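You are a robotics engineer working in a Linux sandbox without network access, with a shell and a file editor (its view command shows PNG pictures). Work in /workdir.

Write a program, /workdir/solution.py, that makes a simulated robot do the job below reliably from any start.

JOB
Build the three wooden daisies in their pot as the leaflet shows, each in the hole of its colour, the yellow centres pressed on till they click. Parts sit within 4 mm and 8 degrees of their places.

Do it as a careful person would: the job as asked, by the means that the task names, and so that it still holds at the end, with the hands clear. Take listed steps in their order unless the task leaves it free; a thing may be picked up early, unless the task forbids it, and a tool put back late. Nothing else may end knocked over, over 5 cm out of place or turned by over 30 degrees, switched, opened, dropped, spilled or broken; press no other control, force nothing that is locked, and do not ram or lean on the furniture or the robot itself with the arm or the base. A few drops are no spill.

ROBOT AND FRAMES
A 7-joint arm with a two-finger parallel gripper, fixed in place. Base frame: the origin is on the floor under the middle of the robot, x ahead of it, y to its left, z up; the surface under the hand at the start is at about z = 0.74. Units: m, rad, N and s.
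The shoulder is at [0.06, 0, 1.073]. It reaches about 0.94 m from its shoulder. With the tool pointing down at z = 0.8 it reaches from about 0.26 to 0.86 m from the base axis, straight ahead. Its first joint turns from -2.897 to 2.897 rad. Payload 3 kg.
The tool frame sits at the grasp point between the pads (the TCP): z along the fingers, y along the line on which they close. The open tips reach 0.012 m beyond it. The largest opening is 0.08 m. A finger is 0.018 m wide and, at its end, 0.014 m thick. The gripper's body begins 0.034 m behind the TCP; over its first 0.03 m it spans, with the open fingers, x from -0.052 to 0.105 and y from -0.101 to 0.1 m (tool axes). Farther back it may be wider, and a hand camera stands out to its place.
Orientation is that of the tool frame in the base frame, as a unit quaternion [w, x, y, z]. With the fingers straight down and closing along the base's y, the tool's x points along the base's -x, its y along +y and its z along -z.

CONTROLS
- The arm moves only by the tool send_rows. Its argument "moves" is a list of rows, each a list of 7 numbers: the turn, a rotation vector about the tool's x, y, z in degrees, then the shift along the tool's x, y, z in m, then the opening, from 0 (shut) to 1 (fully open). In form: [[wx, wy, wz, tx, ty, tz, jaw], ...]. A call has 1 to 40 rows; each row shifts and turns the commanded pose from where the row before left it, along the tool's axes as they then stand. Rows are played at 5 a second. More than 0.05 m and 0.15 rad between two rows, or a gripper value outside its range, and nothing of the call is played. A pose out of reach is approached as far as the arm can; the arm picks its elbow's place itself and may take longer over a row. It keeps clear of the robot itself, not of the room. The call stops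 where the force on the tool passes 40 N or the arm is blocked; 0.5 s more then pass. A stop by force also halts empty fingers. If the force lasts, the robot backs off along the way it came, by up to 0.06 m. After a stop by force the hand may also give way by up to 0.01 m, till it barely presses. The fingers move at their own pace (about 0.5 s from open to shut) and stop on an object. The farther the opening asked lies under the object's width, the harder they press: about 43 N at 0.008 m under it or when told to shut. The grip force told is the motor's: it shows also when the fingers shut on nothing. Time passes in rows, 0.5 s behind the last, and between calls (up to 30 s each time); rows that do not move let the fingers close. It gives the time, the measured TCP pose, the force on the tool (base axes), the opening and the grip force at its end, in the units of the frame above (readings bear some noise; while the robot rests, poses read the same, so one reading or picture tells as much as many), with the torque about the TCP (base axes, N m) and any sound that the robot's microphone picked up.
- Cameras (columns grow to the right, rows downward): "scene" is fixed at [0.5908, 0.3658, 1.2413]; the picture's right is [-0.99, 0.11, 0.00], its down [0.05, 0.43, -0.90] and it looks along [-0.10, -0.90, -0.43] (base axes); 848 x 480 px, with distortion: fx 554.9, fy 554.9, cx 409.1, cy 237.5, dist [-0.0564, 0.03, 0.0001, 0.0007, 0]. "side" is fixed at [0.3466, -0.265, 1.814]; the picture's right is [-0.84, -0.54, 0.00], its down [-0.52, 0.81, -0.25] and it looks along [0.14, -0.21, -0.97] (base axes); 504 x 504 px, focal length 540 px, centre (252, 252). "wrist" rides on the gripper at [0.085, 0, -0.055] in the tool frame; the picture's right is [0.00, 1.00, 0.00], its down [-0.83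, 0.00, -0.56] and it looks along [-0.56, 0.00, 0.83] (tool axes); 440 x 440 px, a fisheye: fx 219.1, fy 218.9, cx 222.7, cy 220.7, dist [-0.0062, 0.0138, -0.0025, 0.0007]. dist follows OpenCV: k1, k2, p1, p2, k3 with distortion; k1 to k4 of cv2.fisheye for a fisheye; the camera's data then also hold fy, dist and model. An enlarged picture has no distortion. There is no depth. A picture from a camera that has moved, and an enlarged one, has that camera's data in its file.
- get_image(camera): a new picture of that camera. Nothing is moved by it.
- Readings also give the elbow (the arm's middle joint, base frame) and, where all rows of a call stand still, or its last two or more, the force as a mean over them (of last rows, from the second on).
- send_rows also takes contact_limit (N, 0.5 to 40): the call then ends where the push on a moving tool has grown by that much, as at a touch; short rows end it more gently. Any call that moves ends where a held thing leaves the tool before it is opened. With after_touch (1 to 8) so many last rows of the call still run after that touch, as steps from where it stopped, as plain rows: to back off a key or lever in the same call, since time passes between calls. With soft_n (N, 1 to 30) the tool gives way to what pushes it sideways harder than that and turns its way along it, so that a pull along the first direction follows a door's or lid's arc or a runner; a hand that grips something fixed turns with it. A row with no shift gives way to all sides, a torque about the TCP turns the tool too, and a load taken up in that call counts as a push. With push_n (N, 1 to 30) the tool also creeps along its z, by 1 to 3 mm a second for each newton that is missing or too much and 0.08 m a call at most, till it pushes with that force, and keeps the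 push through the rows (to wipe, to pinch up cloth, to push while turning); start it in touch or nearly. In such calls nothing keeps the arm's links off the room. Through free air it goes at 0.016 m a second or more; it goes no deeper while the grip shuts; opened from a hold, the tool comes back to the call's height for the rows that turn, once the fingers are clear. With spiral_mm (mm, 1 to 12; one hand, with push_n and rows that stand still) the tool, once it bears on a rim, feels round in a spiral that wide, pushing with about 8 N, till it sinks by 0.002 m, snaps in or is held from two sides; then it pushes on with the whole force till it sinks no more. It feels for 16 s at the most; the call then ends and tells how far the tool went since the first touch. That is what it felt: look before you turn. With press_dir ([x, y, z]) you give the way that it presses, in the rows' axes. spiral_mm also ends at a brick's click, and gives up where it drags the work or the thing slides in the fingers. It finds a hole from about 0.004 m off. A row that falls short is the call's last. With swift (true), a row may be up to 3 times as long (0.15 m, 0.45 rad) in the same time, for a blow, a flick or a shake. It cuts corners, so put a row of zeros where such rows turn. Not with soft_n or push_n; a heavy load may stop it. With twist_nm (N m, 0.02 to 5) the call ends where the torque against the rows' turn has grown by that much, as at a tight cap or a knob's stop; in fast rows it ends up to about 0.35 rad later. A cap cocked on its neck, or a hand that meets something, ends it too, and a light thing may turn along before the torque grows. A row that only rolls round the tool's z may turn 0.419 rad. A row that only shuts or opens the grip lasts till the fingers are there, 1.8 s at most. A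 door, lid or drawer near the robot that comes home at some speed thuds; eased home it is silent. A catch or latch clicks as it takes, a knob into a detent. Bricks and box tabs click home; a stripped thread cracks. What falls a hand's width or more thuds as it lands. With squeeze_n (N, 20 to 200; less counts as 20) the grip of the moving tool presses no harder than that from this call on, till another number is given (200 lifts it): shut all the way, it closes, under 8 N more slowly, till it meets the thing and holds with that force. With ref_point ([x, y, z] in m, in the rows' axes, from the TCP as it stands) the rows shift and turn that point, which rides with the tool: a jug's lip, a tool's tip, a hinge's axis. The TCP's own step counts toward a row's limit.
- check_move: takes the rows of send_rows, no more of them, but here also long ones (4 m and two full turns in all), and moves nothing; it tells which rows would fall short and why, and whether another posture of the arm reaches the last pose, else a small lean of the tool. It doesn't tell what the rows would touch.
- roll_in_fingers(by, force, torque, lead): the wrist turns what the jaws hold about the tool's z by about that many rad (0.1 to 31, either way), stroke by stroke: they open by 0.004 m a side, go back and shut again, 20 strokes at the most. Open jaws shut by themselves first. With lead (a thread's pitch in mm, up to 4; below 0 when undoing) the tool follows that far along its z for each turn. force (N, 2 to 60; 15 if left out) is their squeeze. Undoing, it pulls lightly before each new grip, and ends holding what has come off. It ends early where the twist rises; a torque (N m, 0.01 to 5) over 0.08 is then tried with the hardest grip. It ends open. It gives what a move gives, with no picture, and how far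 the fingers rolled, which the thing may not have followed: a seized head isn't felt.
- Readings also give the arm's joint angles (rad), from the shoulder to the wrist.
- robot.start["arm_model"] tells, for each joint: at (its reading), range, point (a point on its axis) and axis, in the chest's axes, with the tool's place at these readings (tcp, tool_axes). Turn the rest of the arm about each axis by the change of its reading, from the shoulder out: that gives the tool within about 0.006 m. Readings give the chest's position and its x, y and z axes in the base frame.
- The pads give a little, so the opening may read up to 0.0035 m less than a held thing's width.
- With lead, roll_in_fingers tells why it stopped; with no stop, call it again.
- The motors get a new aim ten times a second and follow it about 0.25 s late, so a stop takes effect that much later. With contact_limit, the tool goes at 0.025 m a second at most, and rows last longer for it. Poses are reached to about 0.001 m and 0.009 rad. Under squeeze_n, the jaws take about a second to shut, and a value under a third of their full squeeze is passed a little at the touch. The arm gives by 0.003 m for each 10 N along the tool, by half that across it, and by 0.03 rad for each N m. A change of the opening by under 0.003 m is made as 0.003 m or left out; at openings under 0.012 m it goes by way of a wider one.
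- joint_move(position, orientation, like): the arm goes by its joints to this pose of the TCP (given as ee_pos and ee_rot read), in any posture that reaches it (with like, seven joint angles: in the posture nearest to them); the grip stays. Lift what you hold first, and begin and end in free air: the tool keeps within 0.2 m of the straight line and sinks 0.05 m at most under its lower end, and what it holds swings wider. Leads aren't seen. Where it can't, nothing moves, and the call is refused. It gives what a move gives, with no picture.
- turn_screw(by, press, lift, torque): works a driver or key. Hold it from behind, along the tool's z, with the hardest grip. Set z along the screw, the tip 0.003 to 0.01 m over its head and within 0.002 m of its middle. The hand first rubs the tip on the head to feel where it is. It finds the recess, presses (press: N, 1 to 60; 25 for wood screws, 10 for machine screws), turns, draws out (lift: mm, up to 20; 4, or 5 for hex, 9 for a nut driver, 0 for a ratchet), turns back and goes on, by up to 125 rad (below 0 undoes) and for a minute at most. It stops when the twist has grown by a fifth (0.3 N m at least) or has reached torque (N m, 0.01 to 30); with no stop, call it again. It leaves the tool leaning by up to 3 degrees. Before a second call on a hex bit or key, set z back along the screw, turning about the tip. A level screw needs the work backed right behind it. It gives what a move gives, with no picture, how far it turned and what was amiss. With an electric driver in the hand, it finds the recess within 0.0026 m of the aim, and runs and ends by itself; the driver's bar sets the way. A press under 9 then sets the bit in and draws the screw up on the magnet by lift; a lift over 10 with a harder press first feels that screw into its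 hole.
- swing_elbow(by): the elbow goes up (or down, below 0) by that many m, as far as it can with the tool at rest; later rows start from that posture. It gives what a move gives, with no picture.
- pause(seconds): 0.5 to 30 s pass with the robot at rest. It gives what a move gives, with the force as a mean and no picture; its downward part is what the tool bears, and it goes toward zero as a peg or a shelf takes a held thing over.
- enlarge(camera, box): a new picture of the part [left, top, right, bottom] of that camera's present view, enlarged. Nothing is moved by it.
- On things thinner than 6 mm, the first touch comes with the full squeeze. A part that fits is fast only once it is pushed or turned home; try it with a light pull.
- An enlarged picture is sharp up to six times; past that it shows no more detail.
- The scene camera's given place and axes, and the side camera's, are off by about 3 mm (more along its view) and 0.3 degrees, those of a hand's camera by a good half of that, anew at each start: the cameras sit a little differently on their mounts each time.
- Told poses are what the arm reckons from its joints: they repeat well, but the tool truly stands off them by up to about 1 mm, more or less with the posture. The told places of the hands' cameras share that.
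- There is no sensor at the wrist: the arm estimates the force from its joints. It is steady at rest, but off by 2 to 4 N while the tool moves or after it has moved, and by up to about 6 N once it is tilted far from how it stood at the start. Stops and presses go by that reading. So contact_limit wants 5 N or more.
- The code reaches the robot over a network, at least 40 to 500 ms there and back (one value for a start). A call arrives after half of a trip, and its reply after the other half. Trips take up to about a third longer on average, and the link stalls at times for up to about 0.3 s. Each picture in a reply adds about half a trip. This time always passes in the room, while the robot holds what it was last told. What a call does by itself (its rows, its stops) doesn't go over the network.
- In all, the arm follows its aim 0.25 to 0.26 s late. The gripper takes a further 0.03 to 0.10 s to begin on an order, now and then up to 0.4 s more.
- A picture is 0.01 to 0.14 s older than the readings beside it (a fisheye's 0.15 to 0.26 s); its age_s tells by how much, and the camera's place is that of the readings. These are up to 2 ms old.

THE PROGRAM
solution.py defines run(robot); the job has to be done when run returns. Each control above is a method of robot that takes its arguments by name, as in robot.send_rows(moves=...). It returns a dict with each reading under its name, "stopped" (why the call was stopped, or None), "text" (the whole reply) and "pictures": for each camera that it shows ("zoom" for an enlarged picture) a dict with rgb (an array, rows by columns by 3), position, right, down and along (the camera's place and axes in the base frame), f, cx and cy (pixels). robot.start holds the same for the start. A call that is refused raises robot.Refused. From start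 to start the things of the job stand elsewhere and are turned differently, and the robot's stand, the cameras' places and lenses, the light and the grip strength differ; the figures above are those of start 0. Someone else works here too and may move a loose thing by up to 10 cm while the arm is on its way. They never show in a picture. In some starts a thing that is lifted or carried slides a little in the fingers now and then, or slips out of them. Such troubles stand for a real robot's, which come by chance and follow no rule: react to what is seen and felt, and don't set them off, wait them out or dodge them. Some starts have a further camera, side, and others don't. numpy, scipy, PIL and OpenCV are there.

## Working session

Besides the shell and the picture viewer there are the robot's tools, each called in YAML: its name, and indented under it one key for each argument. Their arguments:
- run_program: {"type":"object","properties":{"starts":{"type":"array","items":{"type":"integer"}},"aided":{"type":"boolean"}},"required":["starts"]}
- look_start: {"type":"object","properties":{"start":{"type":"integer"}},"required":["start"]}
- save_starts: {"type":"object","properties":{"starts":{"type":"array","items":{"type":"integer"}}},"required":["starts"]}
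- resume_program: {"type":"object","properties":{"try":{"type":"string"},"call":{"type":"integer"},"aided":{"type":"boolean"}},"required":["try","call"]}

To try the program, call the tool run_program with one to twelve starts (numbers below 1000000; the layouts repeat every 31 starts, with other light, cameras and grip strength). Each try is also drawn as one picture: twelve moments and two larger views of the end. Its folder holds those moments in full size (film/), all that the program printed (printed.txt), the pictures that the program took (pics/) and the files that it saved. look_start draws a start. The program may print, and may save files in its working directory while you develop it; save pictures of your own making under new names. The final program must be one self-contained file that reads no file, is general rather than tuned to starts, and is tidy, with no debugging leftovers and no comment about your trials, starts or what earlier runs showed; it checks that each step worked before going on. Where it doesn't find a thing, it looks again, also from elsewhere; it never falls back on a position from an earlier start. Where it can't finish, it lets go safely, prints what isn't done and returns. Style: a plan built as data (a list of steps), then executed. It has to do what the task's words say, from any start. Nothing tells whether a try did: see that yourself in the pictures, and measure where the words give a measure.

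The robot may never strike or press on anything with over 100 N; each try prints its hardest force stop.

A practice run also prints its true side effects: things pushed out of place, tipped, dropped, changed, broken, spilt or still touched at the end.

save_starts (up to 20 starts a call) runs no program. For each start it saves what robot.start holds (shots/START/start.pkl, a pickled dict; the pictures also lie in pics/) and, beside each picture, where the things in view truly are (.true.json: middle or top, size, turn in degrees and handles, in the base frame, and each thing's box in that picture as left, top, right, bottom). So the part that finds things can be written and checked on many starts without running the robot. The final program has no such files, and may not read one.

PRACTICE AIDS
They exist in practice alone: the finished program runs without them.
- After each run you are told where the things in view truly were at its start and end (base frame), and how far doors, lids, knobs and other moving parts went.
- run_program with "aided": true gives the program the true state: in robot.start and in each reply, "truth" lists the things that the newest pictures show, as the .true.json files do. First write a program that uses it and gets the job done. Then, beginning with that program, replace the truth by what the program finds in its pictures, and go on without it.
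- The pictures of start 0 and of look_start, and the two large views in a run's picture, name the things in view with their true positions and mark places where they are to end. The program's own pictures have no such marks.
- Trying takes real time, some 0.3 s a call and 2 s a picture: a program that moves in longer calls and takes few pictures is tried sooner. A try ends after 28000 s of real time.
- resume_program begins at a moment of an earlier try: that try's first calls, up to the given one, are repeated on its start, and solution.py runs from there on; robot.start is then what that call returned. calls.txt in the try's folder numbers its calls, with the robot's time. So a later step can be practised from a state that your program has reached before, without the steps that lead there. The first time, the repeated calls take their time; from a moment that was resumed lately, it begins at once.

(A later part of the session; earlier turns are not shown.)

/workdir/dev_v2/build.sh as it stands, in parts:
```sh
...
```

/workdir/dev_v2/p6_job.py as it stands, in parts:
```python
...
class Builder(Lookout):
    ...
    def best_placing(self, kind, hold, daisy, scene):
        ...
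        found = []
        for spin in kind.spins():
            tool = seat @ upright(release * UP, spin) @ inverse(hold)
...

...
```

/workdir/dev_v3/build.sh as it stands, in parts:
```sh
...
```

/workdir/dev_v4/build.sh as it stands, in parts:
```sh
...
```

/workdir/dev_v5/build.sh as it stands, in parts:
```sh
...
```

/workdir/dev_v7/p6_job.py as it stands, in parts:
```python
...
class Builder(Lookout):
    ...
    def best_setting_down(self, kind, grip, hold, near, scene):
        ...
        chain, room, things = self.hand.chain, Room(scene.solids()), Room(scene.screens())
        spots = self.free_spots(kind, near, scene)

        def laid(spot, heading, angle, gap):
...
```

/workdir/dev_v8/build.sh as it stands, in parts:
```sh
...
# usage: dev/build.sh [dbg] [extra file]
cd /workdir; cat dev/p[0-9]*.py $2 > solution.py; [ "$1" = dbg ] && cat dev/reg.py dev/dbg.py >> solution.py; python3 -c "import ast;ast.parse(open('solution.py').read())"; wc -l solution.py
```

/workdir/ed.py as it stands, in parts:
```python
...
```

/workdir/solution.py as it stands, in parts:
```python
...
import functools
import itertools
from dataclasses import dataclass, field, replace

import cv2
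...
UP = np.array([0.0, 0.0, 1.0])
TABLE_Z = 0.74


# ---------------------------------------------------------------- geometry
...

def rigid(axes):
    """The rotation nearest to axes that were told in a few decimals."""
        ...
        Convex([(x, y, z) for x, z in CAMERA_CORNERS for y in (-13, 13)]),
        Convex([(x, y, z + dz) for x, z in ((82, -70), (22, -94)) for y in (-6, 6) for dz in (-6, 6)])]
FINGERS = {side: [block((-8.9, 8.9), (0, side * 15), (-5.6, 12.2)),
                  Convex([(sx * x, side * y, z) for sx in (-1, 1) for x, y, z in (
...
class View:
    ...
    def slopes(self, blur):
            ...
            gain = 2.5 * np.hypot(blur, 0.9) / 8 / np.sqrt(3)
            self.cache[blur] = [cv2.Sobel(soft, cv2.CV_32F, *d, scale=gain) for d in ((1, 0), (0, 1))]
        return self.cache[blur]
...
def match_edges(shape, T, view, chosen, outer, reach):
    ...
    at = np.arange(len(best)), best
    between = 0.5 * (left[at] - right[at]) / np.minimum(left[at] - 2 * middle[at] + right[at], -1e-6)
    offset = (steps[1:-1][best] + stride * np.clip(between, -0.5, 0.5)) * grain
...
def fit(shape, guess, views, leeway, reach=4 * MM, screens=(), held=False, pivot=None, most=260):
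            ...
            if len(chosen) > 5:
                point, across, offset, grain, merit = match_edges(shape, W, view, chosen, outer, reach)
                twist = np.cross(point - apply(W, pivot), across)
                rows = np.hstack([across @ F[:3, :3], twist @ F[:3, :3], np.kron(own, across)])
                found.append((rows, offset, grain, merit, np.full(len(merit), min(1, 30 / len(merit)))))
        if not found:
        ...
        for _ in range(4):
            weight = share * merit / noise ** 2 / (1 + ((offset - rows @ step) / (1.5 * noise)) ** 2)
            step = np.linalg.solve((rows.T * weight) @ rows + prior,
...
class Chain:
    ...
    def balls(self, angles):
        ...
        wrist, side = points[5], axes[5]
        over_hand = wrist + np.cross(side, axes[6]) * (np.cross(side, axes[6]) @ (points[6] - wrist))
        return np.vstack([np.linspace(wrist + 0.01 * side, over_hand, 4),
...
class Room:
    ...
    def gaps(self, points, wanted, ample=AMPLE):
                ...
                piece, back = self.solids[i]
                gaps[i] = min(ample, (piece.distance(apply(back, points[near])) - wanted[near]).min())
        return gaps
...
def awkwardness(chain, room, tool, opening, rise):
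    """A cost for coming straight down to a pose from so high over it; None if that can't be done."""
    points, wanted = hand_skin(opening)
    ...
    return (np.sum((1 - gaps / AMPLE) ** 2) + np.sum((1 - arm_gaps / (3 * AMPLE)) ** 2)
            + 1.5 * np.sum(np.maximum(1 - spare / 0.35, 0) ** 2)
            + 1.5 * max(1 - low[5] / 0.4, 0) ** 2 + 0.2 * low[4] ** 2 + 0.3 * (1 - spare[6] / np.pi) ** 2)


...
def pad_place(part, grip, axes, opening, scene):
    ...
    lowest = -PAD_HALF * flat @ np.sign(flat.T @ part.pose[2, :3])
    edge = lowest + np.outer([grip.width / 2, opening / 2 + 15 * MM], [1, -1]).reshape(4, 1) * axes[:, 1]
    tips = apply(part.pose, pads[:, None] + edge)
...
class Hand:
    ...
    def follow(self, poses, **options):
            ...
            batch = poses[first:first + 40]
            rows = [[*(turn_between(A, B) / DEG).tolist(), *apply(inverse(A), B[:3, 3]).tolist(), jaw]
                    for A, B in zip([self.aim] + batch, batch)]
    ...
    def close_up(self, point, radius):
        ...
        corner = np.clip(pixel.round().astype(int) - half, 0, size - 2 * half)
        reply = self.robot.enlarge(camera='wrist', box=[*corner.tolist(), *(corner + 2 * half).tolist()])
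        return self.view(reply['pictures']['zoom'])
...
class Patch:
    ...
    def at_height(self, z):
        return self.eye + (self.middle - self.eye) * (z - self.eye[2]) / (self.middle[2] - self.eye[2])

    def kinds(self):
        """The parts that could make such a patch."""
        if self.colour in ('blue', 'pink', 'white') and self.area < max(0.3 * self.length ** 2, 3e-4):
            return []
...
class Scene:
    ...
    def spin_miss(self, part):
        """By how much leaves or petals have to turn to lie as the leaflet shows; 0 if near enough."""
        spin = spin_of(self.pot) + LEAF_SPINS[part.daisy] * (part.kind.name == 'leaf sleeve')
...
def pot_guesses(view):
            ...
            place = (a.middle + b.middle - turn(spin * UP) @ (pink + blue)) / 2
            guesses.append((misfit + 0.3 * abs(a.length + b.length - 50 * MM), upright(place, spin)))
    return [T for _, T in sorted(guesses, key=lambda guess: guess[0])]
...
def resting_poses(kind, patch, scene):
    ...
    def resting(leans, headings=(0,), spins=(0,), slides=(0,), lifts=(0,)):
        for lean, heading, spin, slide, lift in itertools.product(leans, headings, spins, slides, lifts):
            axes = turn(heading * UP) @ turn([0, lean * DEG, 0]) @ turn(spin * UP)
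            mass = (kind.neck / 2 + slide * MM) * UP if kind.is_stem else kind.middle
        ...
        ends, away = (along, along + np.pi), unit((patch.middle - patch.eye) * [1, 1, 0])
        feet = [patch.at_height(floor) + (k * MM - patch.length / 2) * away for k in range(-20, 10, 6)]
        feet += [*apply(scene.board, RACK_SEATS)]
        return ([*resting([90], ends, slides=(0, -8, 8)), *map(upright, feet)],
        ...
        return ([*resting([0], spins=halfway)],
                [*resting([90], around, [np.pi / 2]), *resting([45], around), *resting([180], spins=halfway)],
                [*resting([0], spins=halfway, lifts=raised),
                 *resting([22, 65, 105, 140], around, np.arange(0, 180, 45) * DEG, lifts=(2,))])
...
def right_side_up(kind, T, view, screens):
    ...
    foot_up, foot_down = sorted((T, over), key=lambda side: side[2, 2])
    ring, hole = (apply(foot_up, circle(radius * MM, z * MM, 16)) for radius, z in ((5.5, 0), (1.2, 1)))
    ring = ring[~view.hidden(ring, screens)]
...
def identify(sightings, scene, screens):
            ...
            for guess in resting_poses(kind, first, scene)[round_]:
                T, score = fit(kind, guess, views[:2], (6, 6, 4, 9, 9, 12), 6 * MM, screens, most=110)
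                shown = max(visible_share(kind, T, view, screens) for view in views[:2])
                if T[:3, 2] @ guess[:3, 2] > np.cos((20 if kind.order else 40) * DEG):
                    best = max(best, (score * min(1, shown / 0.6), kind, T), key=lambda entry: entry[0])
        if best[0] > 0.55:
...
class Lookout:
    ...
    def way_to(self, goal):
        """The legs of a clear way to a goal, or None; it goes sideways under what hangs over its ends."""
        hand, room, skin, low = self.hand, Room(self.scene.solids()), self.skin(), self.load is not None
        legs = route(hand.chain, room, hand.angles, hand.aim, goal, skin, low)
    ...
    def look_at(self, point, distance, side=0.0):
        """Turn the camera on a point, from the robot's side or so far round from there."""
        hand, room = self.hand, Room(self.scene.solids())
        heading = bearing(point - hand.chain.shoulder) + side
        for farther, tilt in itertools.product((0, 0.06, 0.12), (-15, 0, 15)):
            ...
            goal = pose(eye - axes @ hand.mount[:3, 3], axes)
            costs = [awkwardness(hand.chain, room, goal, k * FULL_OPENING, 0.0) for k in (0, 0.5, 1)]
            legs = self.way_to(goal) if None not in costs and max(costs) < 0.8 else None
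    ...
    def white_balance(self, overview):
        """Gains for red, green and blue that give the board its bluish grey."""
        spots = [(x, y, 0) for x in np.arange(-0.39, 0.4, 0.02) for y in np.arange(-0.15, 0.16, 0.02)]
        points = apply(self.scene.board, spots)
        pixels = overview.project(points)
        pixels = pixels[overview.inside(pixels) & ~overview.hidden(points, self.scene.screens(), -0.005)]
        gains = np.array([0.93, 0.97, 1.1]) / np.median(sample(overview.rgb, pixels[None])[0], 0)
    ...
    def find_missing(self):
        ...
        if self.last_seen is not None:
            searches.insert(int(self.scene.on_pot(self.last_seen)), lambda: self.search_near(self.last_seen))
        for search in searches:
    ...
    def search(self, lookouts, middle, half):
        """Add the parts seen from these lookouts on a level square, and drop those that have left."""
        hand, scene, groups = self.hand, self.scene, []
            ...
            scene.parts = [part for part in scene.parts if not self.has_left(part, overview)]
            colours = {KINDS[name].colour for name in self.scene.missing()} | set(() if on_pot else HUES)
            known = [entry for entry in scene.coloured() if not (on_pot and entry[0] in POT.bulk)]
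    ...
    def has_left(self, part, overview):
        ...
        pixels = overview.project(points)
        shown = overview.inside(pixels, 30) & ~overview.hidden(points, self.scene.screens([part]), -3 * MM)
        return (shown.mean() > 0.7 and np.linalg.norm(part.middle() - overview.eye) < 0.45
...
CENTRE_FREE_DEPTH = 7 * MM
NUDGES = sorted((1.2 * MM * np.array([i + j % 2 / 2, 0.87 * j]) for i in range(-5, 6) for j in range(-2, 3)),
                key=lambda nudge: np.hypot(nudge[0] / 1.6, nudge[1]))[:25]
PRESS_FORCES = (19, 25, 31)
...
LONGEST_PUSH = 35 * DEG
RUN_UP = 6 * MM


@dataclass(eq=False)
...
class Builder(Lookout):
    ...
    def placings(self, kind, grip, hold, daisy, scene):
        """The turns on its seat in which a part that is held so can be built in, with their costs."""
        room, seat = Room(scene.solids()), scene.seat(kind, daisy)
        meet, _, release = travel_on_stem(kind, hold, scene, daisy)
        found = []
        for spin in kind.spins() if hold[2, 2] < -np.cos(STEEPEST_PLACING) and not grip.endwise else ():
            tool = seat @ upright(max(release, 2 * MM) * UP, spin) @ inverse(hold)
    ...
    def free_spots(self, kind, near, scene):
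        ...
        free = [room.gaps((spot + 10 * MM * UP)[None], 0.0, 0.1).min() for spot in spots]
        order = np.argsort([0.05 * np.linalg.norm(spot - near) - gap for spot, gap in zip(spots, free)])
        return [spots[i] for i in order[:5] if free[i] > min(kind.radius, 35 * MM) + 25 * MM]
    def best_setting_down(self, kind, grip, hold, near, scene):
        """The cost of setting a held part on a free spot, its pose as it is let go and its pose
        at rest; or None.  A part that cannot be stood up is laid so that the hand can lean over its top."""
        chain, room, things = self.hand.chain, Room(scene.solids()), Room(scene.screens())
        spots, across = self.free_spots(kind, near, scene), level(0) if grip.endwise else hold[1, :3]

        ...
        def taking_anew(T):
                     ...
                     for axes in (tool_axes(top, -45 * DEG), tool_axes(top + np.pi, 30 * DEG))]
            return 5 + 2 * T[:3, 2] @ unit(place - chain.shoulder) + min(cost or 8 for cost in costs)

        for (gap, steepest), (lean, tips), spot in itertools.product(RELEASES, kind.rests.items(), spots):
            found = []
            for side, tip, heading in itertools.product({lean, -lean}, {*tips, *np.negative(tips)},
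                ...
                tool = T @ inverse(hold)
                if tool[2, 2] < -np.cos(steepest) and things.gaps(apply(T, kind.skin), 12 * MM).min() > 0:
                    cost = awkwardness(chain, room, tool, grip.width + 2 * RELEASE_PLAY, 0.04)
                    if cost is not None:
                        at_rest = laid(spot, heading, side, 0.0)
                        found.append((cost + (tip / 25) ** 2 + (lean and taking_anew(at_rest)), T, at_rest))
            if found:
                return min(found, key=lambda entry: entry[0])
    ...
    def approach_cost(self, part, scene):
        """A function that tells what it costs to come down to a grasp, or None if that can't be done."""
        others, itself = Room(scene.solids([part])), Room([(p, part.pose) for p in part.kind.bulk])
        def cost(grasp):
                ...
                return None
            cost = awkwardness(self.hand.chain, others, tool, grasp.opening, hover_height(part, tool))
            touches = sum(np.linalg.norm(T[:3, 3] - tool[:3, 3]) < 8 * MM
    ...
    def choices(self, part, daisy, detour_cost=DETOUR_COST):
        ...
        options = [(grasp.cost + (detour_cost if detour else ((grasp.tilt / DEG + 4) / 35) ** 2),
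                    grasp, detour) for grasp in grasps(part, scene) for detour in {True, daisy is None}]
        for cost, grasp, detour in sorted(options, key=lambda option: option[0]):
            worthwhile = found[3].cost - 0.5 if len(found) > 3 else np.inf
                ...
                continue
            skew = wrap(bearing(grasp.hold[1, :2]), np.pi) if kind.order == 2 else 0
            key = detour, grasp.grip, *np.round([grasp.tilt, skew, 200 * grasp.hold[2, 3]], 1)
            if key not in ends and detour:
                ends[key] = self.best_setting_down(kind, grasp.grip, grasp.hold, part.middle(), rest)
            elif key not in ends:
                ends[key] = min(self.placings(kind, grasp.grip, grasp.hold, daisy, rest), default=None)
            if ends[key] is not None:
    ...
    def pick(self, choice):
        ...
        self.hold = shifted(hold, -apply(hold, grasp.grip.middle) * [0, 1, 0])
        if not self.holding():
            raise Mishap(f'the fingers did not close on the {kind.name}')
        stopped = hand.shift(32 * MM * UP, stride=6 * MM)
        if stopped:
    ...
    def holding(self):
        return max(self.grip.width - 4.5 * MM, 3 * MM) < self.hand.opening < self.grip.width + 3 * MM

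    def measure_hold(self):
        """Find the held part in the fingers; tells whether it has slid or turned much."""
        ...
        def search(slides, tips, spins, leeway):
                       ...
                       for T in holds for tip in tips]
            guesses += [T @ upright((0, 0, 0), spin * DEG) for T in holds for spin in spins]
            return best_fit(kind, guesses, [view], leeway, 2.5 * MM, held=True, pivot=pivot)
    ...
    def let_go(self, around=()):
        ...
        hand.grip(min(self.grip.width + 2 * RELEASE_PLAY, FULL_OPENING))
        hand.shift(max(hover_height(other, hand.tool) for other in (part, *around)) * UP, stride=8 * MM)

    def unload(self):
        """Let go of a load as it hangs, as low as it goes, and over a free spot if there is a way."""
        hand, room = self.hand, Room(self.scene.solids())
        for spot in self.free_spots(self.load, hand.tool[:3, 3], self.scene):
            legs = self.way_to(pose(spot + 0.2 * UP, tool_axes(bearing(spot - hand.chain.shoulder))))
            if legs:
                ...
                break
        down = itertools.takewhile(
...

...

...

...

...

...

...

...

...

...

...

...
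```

```bash
cd /workdir && cat > /tmp/wrap.py <<'EOF'
import sys; sys.path.insert(0,'/workdir')
from ed import *
def S(f,a,b): sub(f,a,b)
S(G,"""        Convex([(x, y, z + dz) for x, z in ((82, -70), (22, -94)) for y in (-6, 6) for dz in (-6, 6)])]""",
"""        Convex([(x, y, z + dz) for x, z in ((82, -70), (22, -94))
                for y in (-6, 6) for dz in (-6, 6)])]""")
S(V,"""            self.cache[blur] = [cv2.Sobel(soft, cv2.CV_32F, *d, scale=gain) for d in ((1, 0), (0, 1))]""",
"""            self.cache[blur] = [cv2.Sobel(soft, cv2.CV_32F, *order, scale=gain)
                                for order in ((1, 0), (0, 1))]""")
S(V,"""    between = 0.5 * (left[at] - right[at]) / np.minimum(left[at] - 2 * middle[at] + right[at], -1e-6)""",
"""    curvature = np.minimum(left[at] - 2 * middle[at] + right[at], -1e-6)
    between = 0.5 * (left[at] - right[at]) / curvature""")
S(V,"""                point, across, offset, grain, merit = match_edges(shape, W, view, chosen, outer, reach)""",
"""                point, across, offset, grain, merit = match_edges(
                    shape, W, view, chosen, outer, reach)""")
S(V,"""                found.append((rows, offset, grain, merit, np.full(len(merit), min(1, 30 / len(merit)))))""",
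"""                share = np.full(len(merit), min(1, 30 / len(merit)))
                found.append((rows, offset, grain, merit, share))""")
S(V,"""            weight = share * merit / noise ** 2 / (1 + ((offset - rows @ step) / (1.5 * noise)) ** 2)""",
"""            stray = (offset - rows @ step) / (1.5 * noise)
            weight = share * merit / noise ** 2 / (1 + stray ** 2)""")
S(P,"""        over_hand = wrist + np.cross(side, axes[6]) * (np.cross(side, axes[6]) @ (points[6] - wrist))""",
"""        ahead = np.cross(side, axes[6])
        over_hand = wrist + ahead * (ahead @ (points[6] - wrist))""")
S(P,"""                gaps[i] = min(ample, (piece.distance(apply(back, points[near])) - wanted[near]).min())""",
"""                distances = piece.distance(apply(back, points[near]))
                gaps[i] = min(ample, (distances - wanted[near]).min())""")
S(P,'''"""A cost for coming straight down to a pose from so high over it; None if that can't be done."""''',
'''"""A cost for coming straight down to a pose from so high over it; None if it can't be done."""''')
S(P,"""            + 1.5 * np.sum(np.maximum(1 - spare / 0.35, 0) ** 2)
            + 1.5 * max(1 - low[5] / 0.4, 0) ** 2 + 0.2 * low[4] ** 2 + 0.3 * (1 - spare[6] / np.pi) ** 2)""",
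"""            + 1.5 * np.sum(np.maximum(1 - spare / 0.35, 0) ** 2)
            + 1.5 * max(1 - low[5] / 0.4, 0) ** 2 + 0.2 * low[4] ** 2
            + 0.3 * (1 - spare[6] / np.pi) ** 2)""")
S(P,"""    edge = lowest + np.outer([grip.width / 2, opening / 2 + 15 * MM], [1, -1]).reshape(4, 1) * axes[:, 1]""",
"""    sides = np.outer([grip.width / 2, opening / 2 + 15 * MM], [1, -1]).reshape(4, 1)
    edge = lowest + sides * axes[:, 1]""")
S(R,"""            rows = [[*(turn_between(A, B) / DEG).tolist(), *apply(inverse(A), B[:3, 3]).tolist(), jaw]""",
"""            rows = [np.r_[turn_between(A, B) / DEG, apply(inverse(A), B[:3, 3]), jaw].tolist()""")
S(R,"""        reply = self.robot.enlarge(camera='wrist', box=[*corner.tolist(), *(corner + 2 * half).tolist()])""",
"""        reply = self.robot.enlarge(camera='wrist', box=np.r_[corner, corner + 2 * half].tolist())""")
S(R,"""        return self.eye + (self.middle - self.eye) * (z - self.eye[2]) / (self.middle[2] - self.eye[2])""",
"""        sight = self.middle - self.eye
        return self.eye + sight * (z - self.eye[2]) / sight[2]""")
S(R,"""        if self.colour in ('blue', 'pink', 'white') and self.area < max(0.3 * self.length ** 2, 3e-4):""",
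"""        too_thin_for_a_bloom = self.area < max(0.3 * self.length ** 2, 3e-4)
        if self.colour in ('blue', 'pink', 'white') and too_thin_for_a_bloom:""")
S(R,'''"""By how much leaves or petals have to turn to lie as the leaflet shows; 0 if near enough."""''',
'''"""How far leaves or petals have to turn to lie as the leaflet shows; 0 if near enough."""''')
S(R,"""            guesses.append((misfit + 0.3 * abs(a.length + b.length - 50 * MM), upright(place, spin)))""",
"""            misfit += 0.3 * abs(a.length + b.length - 50 * MM)
            guesses.append((misfit, upright(place, spin)))""")
S(R,"""        for lean, heading, spin, slide, lift in itertools.product(leans, headings, spins, slides, lifts):""",
"""        for lean, heading, spin, slide, lift in itertools.product(
                leans, headings, spins, slides, lifts):""")
S(R,"""        feet = [patch.at_height(floor) + (k * MM - patch.length / 2) * away for k in range(-20, 10, 6)]""",
"""        feet = [patch.at_height(floor) + (k * MM - patch.length / 2) * away
                for k in range(-20, 10, 6)]""")
S(R,"""                [*resting([90], around, [np.pi / 2]), *resting([45], around), *resting([180], spins=halfway)],""",
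"""                [*resting([90], around, [np.pi / 2]), *resting([45], around),
                 *resting([180], spins=halfway)],""")
S(R,"""    ring, hole = (apply(foot_up, circle(radius * MM, z * MM, 16)) for radius, z in ((5.5, 0), (1.2, 1)))""",
"""    ring = apply(foot_up, circle(5.5 * MM, 0.0, 16))
    hole = apply(foot_up, circle(1.2 * MM, 1 * MM, 16))""")
S(R,"""                T, score = fit(kind, guess, views[:2], (6, 6, 4, 9, 9, 12), 6 * MM, screens, most=110)""",
"""                T, score = fit(kind, guess, views[:2], (6, 6, 4, 9, 9, 12), 6 * MM, screens,
                               most=110)""")
S(R,"""                    best = max(best, (score * min(1, shown / 0.6), kind, T), key=lambda entry: entry[0])""",
"""                    best = max(best, (score * min(1, shown / 0.6), kind, T), key=FIRST)""")
S(L,'''"""The legs of a clear way to a goal, or None; it goes sideways under what hangs over its ends."""''',
'''"""The legs of a clear way to a goal, or None; under an overhang, it goes sideways."""''')
S(L,"""        hand, room, skin, low = self.hand, Room(self.scene.solids()), self.skin(), self.load is not None""",
"""        hand, room = self.hand, Room(self.scene.solids())
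        skin, low = self.skin(), self.load is not None""")
S(L,"""            costs = [awkwardness(hand.chain, room, goal, k * FULL_OPENING, 0.0) for k in (0, 0.5, 1)]""",
"""            costs = [awkwardness(hand.chain, room, goal, share * FULL_OPENING, 0.0)
                     for share in (0, 0.5, 1)]""")
S(L,"""        spots = [(x, y, 0) for x in np.arange(-0.39, 0.4, 0.02) for y in np.arange(-0.15, 0.16, 0.02)]""",
"""        spots = [(x, y, 0) for x in np.arange(-0.39, 0.4, 0.02)
                 for y in np.arange(-0.15, 0.16, 0.02)]""")
S(L,"""        pixels = pixels[overview.inside(pixels) & ~overview.hidden(points, self.scene.screens(), -0.005)]""",
"""        covered = overview.hidden(points, self.scene.screens(), -5 * MM)
        pixels = pixels[overview.inside(pixels) & ~covered]""")
S(L,"""            searches.insert(int(self.scene.on_pot(self.last_seen)), lambda: self.search_near(self.last_seen))""",
"""            rank = 1 if self.scene.on_pot(self.last_seen) else 0
            searches.insert(rank, lambda: self.search_near(self.last_seen))""")
S(L,'''"""Add the parts seen from these lookouts on a level square, and drop those that have left."""''',
'''"""Add the parts seen from these lookouts on a level square; drop those that have left."""''')
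S(L,"""            colours = {KINDS[name].colour for name in self.scene.missing()} | set(() if on_pot else HUES)""",
"""            colours = {KINDS[name].colour for name in scene.missing()} | set(() if on_pot else HUES)""")
S(L,"""        shown = overview.inside(pixels, 30) & ~overview.hidden(points, self.scene.screens([part]), -3 * MM)""",
"""        covered = overview.hidden(points, self.scene.screens([part]), -3 * MM)
        shown = overview.inside(pixels, 30) & ~covered""")

S(J,"""NUDGES = sorted((1.2 * MM * np.array([i + j % 2 / 2, 0.87 * j]) for i in range(-5, 6) for j in range(-2, 3)),""",
"""NUDGES = sorted((1.2 * MM * np.array([i + j % 2 / 2, 0.87 * j])
                 for i in range(-5, 6) for j in range(-2, 3)),""")
S(J,'''"""The turns on its seat in which a part that is held so can be built in, with their costs."""
''','''"""The turns on its seat in which a part that is held so can be built in, with costs."""
        if grip.endwise or hold[2, 2] >= -np.cos(STEEPEST_PLACING):
            return []
''')
S(J,"""        for spin in kind.spins() if hold[2, 2] < -np.cos(STEEPEST_PLACING) and not grip.endwise else ():""",
"""        for spin in kind.spins():""")
S(J,"""        order = np.argsort([0.05 * np.linalg.norm(spot - near) - gap for spot, gap in zip(spots, free)])""",
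"""        order = np.argsort(0.05 * np.linalg.norm(spots - near, axis=1) - free)""")
S(J,'''        at rest; or None.  A part that cannot be stood up is laid so that the hand can lean over its top."""''',
'''        at rest; or None.  One that cannot be stood up is laid so that the hand can lean over it."""''')
S(J,"""        spots, across = self.free_spots(kind, near, scene), level(0) if grip.endwise else hold[1, :3]""",
"""        spots = self.free_spots(kind, near, scene)
        across = level(0) if grip.endwise else hold[1, :3]""")
S(J,"""            return 5 + 2 * T[:3, 2] @ unit(place - chain.shoulder) + min(cost or 8 for cost in costs)""",
"""            away = T[:3, 2] @ unit(place - chain.shoulder)
            return 5 + 2 * away + min(cost or 8 for cost in costs)""")
S(J,"""        for (gap, steepest), (lean, tips), spot in itertools.product(RELEASES, kind.rests.items(), spots):""",
"""        for (gap, steepest), (lean, tips), spot in itertools.product(
                RELEASES, kind.rests.items(), spots):""")
S(J,"""                if tool[2, 2] < -np.cos(steepest) and things.gaps(apply(T, kind.skin), 12 * MM).min() > 0:
                    cost = awkwardness(chain, room, tool, grip.width + 2 * RELEASE_PLAY, 0.04)
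                    if cost is not None:
                        at_rest = laid(spot, heading, side, 0.0)
                        found.append((cost + (tip / 25) ** 2 + (lean and taking_anew(at_rest)), T, at_rest))
""","""                if (tool[2, 2] >= -np.cos(steepest)
                        or things.gaps(apply(T, kind.skin), 12 * MM).min() <= 0):
                    continue
                cost = awkwardness(chain, room, tool, grip.width + 2 * RELEASE_PLAY, 0.04)
                if cost is not None:
                    at_rest = laid(spot, heading, side, 0.0)
                    later = taking_anew(at_rest) if lean else 0.0
                    found.append((cost + (tip / 25) ** 2 + later, T, at_rest))
""")
S(J,'''"""A function that tells what it costs to come down to a grasp, or None if that can't be done."""''',
'''"""A function that gives the cost of coming down to a grasp; None if it can't be done."""''')
S(J,"""            cost = awkwardness(self.hand.chain, others, tool, grasp.opening, hover_height(part, tool))""",
"""            rise = hover_height(part, tool)
            cost = awkwardness(self.hand.chain, others, tool, grasp.opening, rise)""")
S(J,"""                    grasp, detour) for grasp in grasps(part, scene) for detour in {True, daisy is None}]""",
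"""                    grasp, detour)
                   for grasp in grasps(part, scene) for detour in {True, daisy is None}]""")
S(J,"""                ends[key] = self.best_setting_down(kind, grasp.grip, grasp.hold, part.middle(), rest)""",
"""                ends[key] = self.best_setting_down(kind, grip, hold, part.middle(), rest)""")
S(J,"""                ends[key] = min(self.placings(kind, grasp.grip, grasp.hold, daisy, rest), default=None)""",
"""                ends[key] = min(self.placings(kind, grip, hold, daisy, rest), default=None)""")
S(J,"""            skew = wrap(bearing(grasp.hold[1, :2]), np.pi) if kind.order == 2 else 0
            key = detour, grasp.grip, *np.round([grasp.tilt, skew, 200 * grasp.hold[2, 3]], 1)""",
"""            grip, hold = grasp.grip, grasp.hold
            skew = wrap(bearing(hold[1, :2]), np.pi) if kind.order == 2 else 0
            key = detour, grip, *np.round([grasp.tilt, skew, 200 * hold[2, 3]], 1)""")
S(J,"""        return max(self.grip.width - 4.5 * MM, 3 * MM) < self.hand.opening < self.grip.width + 3 * MM""",
"""        width = self.grip.width
        return max(width - 4.5 * MM, 3 * MM) < self.hand.opening < width + 3 * MM""")
S(J,"""        hand.shift(max(hover_height(other, hand.tool) for other in (part, *around)) * UP, stride=8 * MM)""",
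"""        rise = max(hover_height(other, hand.tool) for other in (part, *around))
        hand.shift(rise * UP, stride=8 * MM)""")
S(J,'''"""Let go of a load as it hangs, as low as it goes, and over a free spot if there is a way."""''',
'''"""Let go of a load as it hangs, as low as it goes, over a free spot if there is a way."""''')
S(J,"""            legs = self.way_to(pose(spot + 0.2 * UP, tool_axes(bearing(spot - hand.chain.shoulder))))""",
"""            axes = tool_axes(bearing(spot - hand.chain.shoulder))
            legs = self.way_to(pose(spot + 0.2 * UP, axes))""")
S(J,"""        down = itertools.takewhile(
            lambda T: awkwardness(hand.chain, room, T, hand.opening + 2 * RELEASE_PLAY, 0.0) is not None,
            straight(hand.aim, -0.4 * UP, 5 * MM))""",
"""        opening = hand.opening + 2 * RELEASE_PLAY
        down = itertools.takewhile(
            lambda T: awkwardness(hand.chain, room, T, opening, 0.0) is not None,
            straight(hand.aim, -0.4 * UP, 5 * MM))""")
between(J,"        def openness(slide):","        return [stroke for _, stroke in","""        def openness(slide):
            place = np.array([*(middle + slide)[:2], scene.board[2, 3] + 50 * MM])
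            moved = Part(part.kind, shifted(part.pose, slide))
            return (0.5 * things.gaps(place[None], 0.0, 0.1).min()
                    - 0.1 * ~scene.on_board(place, 20 * MM)
                    + min(np.linalg.norm(place - apply(scene.board, BEHIND_POT)), 0.18)
                    + 0.04 * self.can_take(moved, scene.without(part), some_grasps))

        def slides_freely(slide):
            return (things.gaps(skin + slide, 0.0) > least).all()

        def hand_fits(T):
            return awkwardness(chain, others, T, 0.0, 0.0) is not None

        now = openness(0.0)
        for way in map(level, np.arange(0, 360, 20) * DEG):
            slides = list(itertools.takewhile(slides_freely, np.outer(SHOVE_LENGTHS, way)))
            gains = [openness(slide) - now for slide in slides]
            ahead, aside = (skin - middle) @ way, (skin - middle) @ np.cross(UP, way)
            back = middle + (ahead[np.abs(aside) < 18 * MM].min() - RUN_UP) * way
            for heading, tilt, roll in itertools.product(
                    range(0, 360, 30), range(-60, 61, 15), (0, -18, 18)):
                axes = tool_axes(bearing(way) + heading * DEG, tilt * DEG)
                axes = axes @ turn([roll * DEG, 0, 0])
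                if max(gains, default=0) < 2 * MM or abs(axes[:, 2] @ way) > 0.35:
                    continue
                tips = back - (np.abs(way @ axes[:, :2]) @ SHUT_TIPS) * way
                tips[2] = scene.floor(middle) + 3 * MM + np.abs(axes[2, :2]) @ SHUT_TIPS
                T = pose(tips - TIP_Z * axes[:, 2], axes)
                cost = awkwardness(chain, room, T, 0.0, 0.035)
                if cost is None:
                    continue
                ends = (shifted(T, slide + RUN_UP * way) for slide in slides)
                reached = len(list(itertools.takewhile(hand_fits, ends)))
                k = max(range(reached), key=gains.__getitem__, default=None)
                if k is not None and gains[k] > 2 * MM:
                    found.append((cost + (abs(tilt) + abs(roll)) / 60 - 300 * gains[k],
                                  [T] + straight(T, slides[k] + RUN_UP * way, 5 * MM)))
""")
S(J,"""        least = np.minimum(things.gaps(skin, 0.0), 0) - 1.5 * MM
""","""        some_grasps = options[::len(options) // 25 + 1]
        least = np.minimum(things.gaps(skin, 0.0), 0) - 1.5 * MM
""")
S(J,"RUN_UP = 6 * MM\n","RUN_UP = 6 * MM\nSHOVE_LENGTHS = np.arange(10, 85, 10) * MM\n")
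S(J,'''"""Push along the first of these lists of poses that the shut fingertips can get to, if any."""''',
'''"""Push along the first list of poses that the shut fingertips can get to, if any."""''')
S(J,"""            choices = [choice for part in parts for choice in self.choices(part, daisy, detour_cost)]""",
"""            choices = [choice for part in parts
                       for choice in self.choices(part, daisy, detour_cost)]""")
S(J,"""        height = travel_on_stem(kind, self.hold, self.scene, daisy)[0] - 12 * MM * (not kind.is_stem)
        return apply(self.scene.seat(kind, daisy), height * UP)""",
"""        meet = travel_on_stem(kind, self.hold, self.scene, daisy)[0]
        height = meet if kind.is_stem else meet - 12 * MM
        return apply(self.scene.seat(kind, daisy), height * UP)""")
S(J,"""            if cost is not None and not hidden((T @ hand.mount)[:3, 3], mate[None], screens, -4 * MM)[0]:""",
"""            eye = (T @ hand.mount)[:3, 3]
            if cost is not None and not hidden(eye, mate[None], screens, -4 * MM)[0]:""")
S(J,"""        spin, sits = spin_of(T) - spin_of(seat), T[2, 3] < seat[2, 3] + 4 * MM
        scene.parts.append(Part(kind, seat @ upright((0, 0, 0), spin), daisy) if sits else Part(kind, T))""",
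"""        spin, sits = spin_of(T) - spin_of(seat), T[2, 3] < seat[2, 3] + 4 * MM
        scene.parts.append(Part(kind, spun(seat, spin), daisy) if sits else Part(kind, T))""")
S(J,'''"""See what became of a part that was lost over the pot, and of the leaves that it may have hit.''',
'''"""See what became of a part that was lost over the pot, and of leaves that it may have hit.''')
S(J,"""        sleeves = [part for part in self.scene.parts if part.daisy and part.kind.name == 'leaf sleeve']""",
"""        sleeves = [part for part in self.scene.parts
                   if part.daisy and part.kind.name == 'leaf sleeve']""")
S(J,'''"""Carry a load from the back of the board to beside the pot, not over the gap behind that."""''',
'''"""Carry a load from the back of the board to beside the pot, not over the gap behind it."""''')
S(J,"""        for leaf, heading, tilt in itertools.product((0, 180), range(0, 360, 15), range(-60, 61, 15)):""",
"""        degrees = int(abs(angle) / DEG)
        for leaf, heading, tilt in itertools.product(
                (0, 180), range(0, 360, 15), range(-60, 61, 15)):""")
S(J,"for k in range(40 + int(abs(angle) / DEG))]","for k in range(40 + degrees)]")
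S(J,"arc = arc[:touch + int(abs(angle) / DEG) + 1]","arc = arc[:touch + degrees + 1]")
S(J,"""                    found.append((cost + abs(tilt) / 60 + touch / 20, arc[:1] + arc[::-3][::-1] + arc[-1:]))""",
"""                    found.append((cost + abs(tilt) / 60 + touch / 20,
                                  arc[:1] + arc[::-3][::-1] + arc[-1:]))""")
S(J,'''"""Turn a bloom on its stem in the fingers, if they can get to it; tells whether they could."""''',
'''"""Turn a bloom on its stem in the fingers; tells whether they could get to it."""''')
S(J,"""        guesses = [part.pose @ upright((0, 0, 0), spin * DEG) for spin in range(0, 360 // kind.order, 9)]
        T, score = best_fit(kind, guesses, views, (1.5, 1.5, 1, 1, 1, 6), 3 * MM, self.scene.screens([part]))
        if score > 0.3:
            part.pose = part.pose @ upright((0, 0, 0), spin_of(T) - spin_of(part.pose))""",
"""        guesses = [spun(part.pose, spin * DEG) for spin in range(0, 360 // kind.order, 9)]
        T, score = best_fit(kind, guesses, views, (1.5, 1.5, 1, 1, 1, 6), 3 * MM,
                            self.scene.screens([part]))
        if score > 0.3:
            part.pose = spun(part.pose, spin_of(T) - spin_of(part.pose))""")
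S(J,"guesses += [T @ upright((0, 0, 0), spin * DEG) for T in holds for spin in spins]","guesses += [spun(T, spin * DEG) for T in holds for spin in spins]")
S(G,"""def rigid(axes):""",'''def spun(T, by):
    """A pose turned about its own z axis."""
    return T @ upright((0, 0, 0), by)


def rigid(axes):''')
S(J,'''"""Turn leaves or petals until they lie as the leaflet shows, as far as the fingers get there."""''',
'''"""Turn leaves or petals until they lie as the leaflet shows, if the fingers get there."""''')
S(J,"""        ready, inward = shifted(tool, 6 * MM * UP), -unit((tool[:3, 3] - hand.chain.shoulder) * [1, 1, 0])""",
"""        ready = shifted(tool, 6 * MM * UP)
        inward = -unit((tool[:3, 3] - hand.chain.shoulder) * [1, 1, 0])""")
S(J,"""            hand.follow([shifted(start, -3 * MM * UP)] + straight(
                shifted(start, -3 * MM * UP), depth * (SWERVE * inward - UP), 5 * MM), contact_limit=force)""",
"""            near = shifted(start, -3 * MM * UP)
            hand.follow([near] + straight(near, depth * (SWERVE * inward - UP), 5 * MM),
                        contact_limit=force)""")
S(J,"""        tool = self.pose_over(daisy, 11 * MM, width + 18 * MM, lambda T: 6 * abs(T[:3, 1] @ unit(off)))""",
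"""        tool = self.pose_over(daisy, 11 * MM, width + 18 * MM,
                              lambda T: 6 * abs(T[:3, 1] @ unit(off)))""")
S(J,"""    *(Step(action, part, daisy) for part, daisy in LEAVES + BLOOMS for action in ('mount', 'align')),""",
"""    *(Step(action, part, daisy) for part, daisy in LEAVES + BLOOMS
      for action in ('mount', 'align')),""")
# dev prints out
S(J,"""                print(f'  nudge {nudge / MM} reached {(height_of_foot() - mouth) / MM:.1f}')\n""","")
S(J,"""        print(f'  reached {height_of_foot() / MM:.1f} of {release / MM:.1f}')\n""","""        self.check_load()\n""")
S(J,"""                print(f'  off plumb {daisy} {self.off_plumb(daisy) / MM}')\n""","")
S(J,"""        def height_of_foot():
            if not self.holding():
                raise Mishap(f'the {kind.name} has left the fingers')
""","""        def height_of_foot():
            self.check_load()
""")
S(J,"""        if not self.holding():
            raise Mishap(f'the {kind.name} has left the fingers')
        view = hand.close_up(""","""        self.check_load()
        view = hand.close_up(""")
S(J,"""    def measure_hold(self):""","""    def check_load(self):
        if not self.holding():
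            raise Mishap(f'the {self.load.name} has left the fingers')

    def measure_hold(self):""")
# sorting keys
import re
for f in (V,R,L,J,P):
    s=open(f).read()
    s=re.sub(r"key=lambda (entry|guess|option): \1\[0\](?=\))","key=FIRST",s)
    s=re.sub(r"key=lambda (choice|grasp): \1\.cost","key=COST",s)
    open(f,'w').write(s)
S(G,"import itertools\n","import itertools\nimport operator\n")
S(G,"TABLE_Z = 0.74\n","TABLE_Z = 0.74\nFIRST, COST = operator.itemgetter(0), operator.attrgetter('cost')   # keys to sort by\n")
EOF
python3 /tmp/wrap.py && dev/build.sh && awk 'length>100{print FILENAME":"FNR": "$0}' dev/p*.py; grep -n "key=" solution.py; grep -n "print" solution.py; grep -n "#" solution.py | grep -v "# -----"
```

```text
2325 solution.py
597:    return max(fits, key=lambda entry: entry[1] * (1.12 if entry is fits[0] else 1))
782:    swings = sorted((swing, swing - np.sign(swing) * 2 * np.pi), key=lambda s: abs(roll - s))
891:    return sorted(found, key=COST)
1182:    return [T for _, T in sorted(guesses, key=FIRST)]
1237:    foot_up, foot_down = sorted((T, over), key=lambda side: side[2, 2])
1273:    sightings = sorted(sightings, key=lambda patch: -patch.area)
1284:                    best = max(best, (score * min(1, shown / 0.6), kind, T), key=FIRST)
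1405:                    key=lambda kinds: sum(found[kind][1] for found, kind in zip(fits, kinds)))
1414:        scene.leaflet = max(fits, key=lambda entry: entry[1])[0]
1470:        for group in sorted(groups, key=lambda group: -sum(patch.area for patch in group)):
1498:                key=lambda nudge: np.hypot(nudge[0] / 1.6, nudge[1]))[:25]
1602:                return min(found, key=FIRST)
1630:        for cost, grasp, detour in sorted(options, key=FIRST):
1643:                found.sort(key=COST)
1847:                k = max(range(reached), key=gains.__getitem__, default=None)
1851:        return [stroke for _, stroke in sorted(found, key=FIRST)]
1900:            choice = self.come_over(sorted(choices, key=COST))
1962:        for _, T in sorted(asides, key=FIRST)[:5]:
2106:        return [arc for _, arc in sorted(found, key=FIRST)]
2113:        choice = self.come_over(sorted(choices, key=COST))
2170:        return min(found, key=FIRST)[1]
2309:            print(f'{step}: {mishap}')
2321:            print('Not done:', '; '.join(map(str, PLAN[done:])))
2325:    print('Not done: ' + '; '.join(askew) if askew else 'The three daisies are built.')
22:FIRST, COST = operator.itemgetter(0), operator.attrgetter('cost')   # keys to sort by
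294:# The pot's frame lies in the middle of its top, with the white hole toward y.
306:# The board's frame lies in the middle of its top, with the rack toward -x and y.
309:BEHIND_POT = np.array([0, 120, 50]) * MM    # where the stems and the leaflet keep the hand out
319:# The leaflet's frame lies on the table, under the middle of its lower edge.
332:SHUT_TIPS = np.array([9, 15]) * MM     # half their size along the tool's x and y
376:# Middle hue, hue tolerance (degrees) and least saturation: in plain light, then in glare.
830:    hold: np.ndarray    # the part's pose in the tool's frame
831:    tilt: float         # of the tool against the part's axis
832:    opening: float      # of the fingers as they come down
1030:    daisy: str = None       # the colour of the daisy that it is built into
1151:        if colour == 'white':   # brighter than the board, and bluer than the table's wood
1302:        self.load = None        # the kind of part in the fingers
1303:        self.grip = None        # where they have it
1304:        self.hold = None        # its pose in the tool's frame
1305:        self.last_seen = None   # where a part was last, before it went missing
1494:RELEASES = [(0.8 * MM, 53 * DEG), (4 * MM, 53 * DEG), (32 * MM, 90 * DEG)]   # gap, lean of the tool
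1500:GIVE = 0.56 * MM        # of the arm, for each newton that it presses down with
1501:SWERVE = 0.25           # of the tool away from the robot, as a share of that
1538:    setbacks = 0    # mishaps since the load was picked up
1539:    unseen = False  # whether the load did not show in the fingers when it was last looked for
1540:    touched = ()    # grasp poses on the way to which the fingers met something
1542:    # choosing
1646:    # picking up and setting down
1733:            if blind:   # with its foot hidden, a stem's tilt cannot be seen
1911:    # building in
2125:            for lift, spin in ((3, 0.0), (3, angle), (0.5, angle)):   # clear of the part under it
```

```bash
cd /workdir && cat > /tmp/lint.py <<'EOF'
import ast, builtins, symtable, re, collections
src=open('/workdir/solution.py').read(); tree=ast.parse(src)
top=set()
for n in tree.body:
    if isinstance(n,(ast.FunctionDef,ast.ClassDef)): top.add(n.name)
    elif isinstance(n,ast.Assign):
        for t in n.targets:
            for x in ast.walk(t):
                if isinstance(x,ast.Name): top.add(x.id)
    elif isinstance(n,(ast.Import,ast.ImportFrom)):
        for a in n.names: top.add(a.asname or a.name)
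loads=collections.Counter(x.id for x in ast.walk(tree) if isinstance(x,ast.Name) and isinstance(x.ctx,ast.Load))
print('unused top',[t for t in top if not loads[t]])
def walk(st):
    for s in st.get_symbols():
        if st.get_type()=='function':
            if s.is_global() and s.get_name() not in top and not hasattr(builtins,s.get_name()): print('undefined',st.get_name(),s.get_name())
            if s.is_local() and not s.is_referenced() and not s.get_name().startswith(('_','.')) and s.get_name()!='self':
                used=any(s.get_name() in [c.get_name() for c in ch.get_symbols() if c.is_free()] for ch in st.get_children())
                if not used: print('unused local',st.get_name(),s.get_name())
    for c in st.get_children(): walk(c)
walk(symtable.symtable(src,'s','exec'))
al=collections.Counter(x.attr for x in ast.walk(tree) if isinstance(x,ast.Attribute) and isinstance(x.ctx,ast.Load))
st={x.attr for x in ast.walk(tree) if isinstance(x,ast.Attribute) and isinstance(x.ctx,ast.Store)}
print('unused attrs',[a for a in st if not al[a]])
for c in tree.body:
    if isinstance(c,ast.ClassDef):
        print(c.name,[m.name for m in c.body if isinstance(m,ast.FunctionDef) and not al[m.name] and not m.name.startswith('__')])
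EOF
python3 /tmp/lint.py; grep -n "\.force\|limit=TOUCH\|limit)" solution.py; python3 -c "
import time;t=time.time();import solution;print(time.time()-t, len(solution.PLAN))"
```

```text
unused top ['run']
unused local circle radius
unused local circle z
unused local turned sides
unused local petals z0
unused local petals z1
unused local petals colour
unused local petals corners
unused local sleeve root
unused local sleeve across
unused local sleeve face
unused local finger_marks a
unused local finger_marks b
unused local hand_solids opening
unused local likeness hue
unused local slopes soft
unused local slopes gain
unused local fit screens
unused local fit held
unused local fit most
unused local best_fit shape
unused local best_fit arguments
unused local best_fit options
unused local outer_skin spacing
unused local hand_skin opening
unused local straight start
unused local route low
unused local follow jaw
unused local solids but
unused local loose kind
unused local without part
unused local missing have
unused local stack daisy
unused local resting_poses away
unused local look_at room
unused local find_stems seat
unused local find_stems views
unused local find_leaflet overviews
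unused local search_table distance
unused local search_table side
unused local free_spots kind
unused local free_spots room
unused local choices detour_cost
unused local search tips
unused local search spins
unused local shoves now
unused local fetch daisy
unused local fetch detour_cost
unused local load_solids tool
unused local measure_daisy plumb
unused local find_on_seat spins
unused local fell_on_seat middle
unused local leaf_pushes leaf
unused local leaf_pushes tips
unused local twist approach
unused local inspect within
unused attrs ['force']
Convex []
Shape []
Grip []
Kind []
View []
Chain []
Room []
Grasp []
Mishap []
Hand []
Part []
Patch []
Scene []
Lookout ['survey']
Choice []
Builder ['press', 'inspect', 'make_room', 'put_away', 'withdraw']
Step []
920:        self.force = np.array(reply['ft_force'])
959:    def feel(self, goal, stride=4 * MM, limit=TOUCH):
961:        return self.step(inverse(self.tool) @ goal, stride, contact_limit=limit)
1778:        hand.follow(list(down), contact_limit=TOUCH)
1863:                    hand.follow(poses[1:], contact_limit=TOUCH)
1.2509047985076904 32
```

```bash
cd /workdir && python3 - <<'EOF'
from ed import *
sub(R,"        self.force = np.array(reply['ft_force'])\n","")
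sub(R,"def feel(self, goal, stride=4 * MM, limit=TOUCH):","def feel(self, goal, stride=4 * MM):")
sub(R,"stride, contact_limit=limit)","stride, contact_limit=TOUCH)")
EOF
grep -n "force" dev/dbg.py dev/lib.py | cut -c1-120; dev/build.sh dbg
```

```text
dev/dbg.py:68:                if o or r['stopped'] or r.get('heard') or len(k['moves'])>3: log(f'    rows {len(k["moves"
2444 solution.py
```

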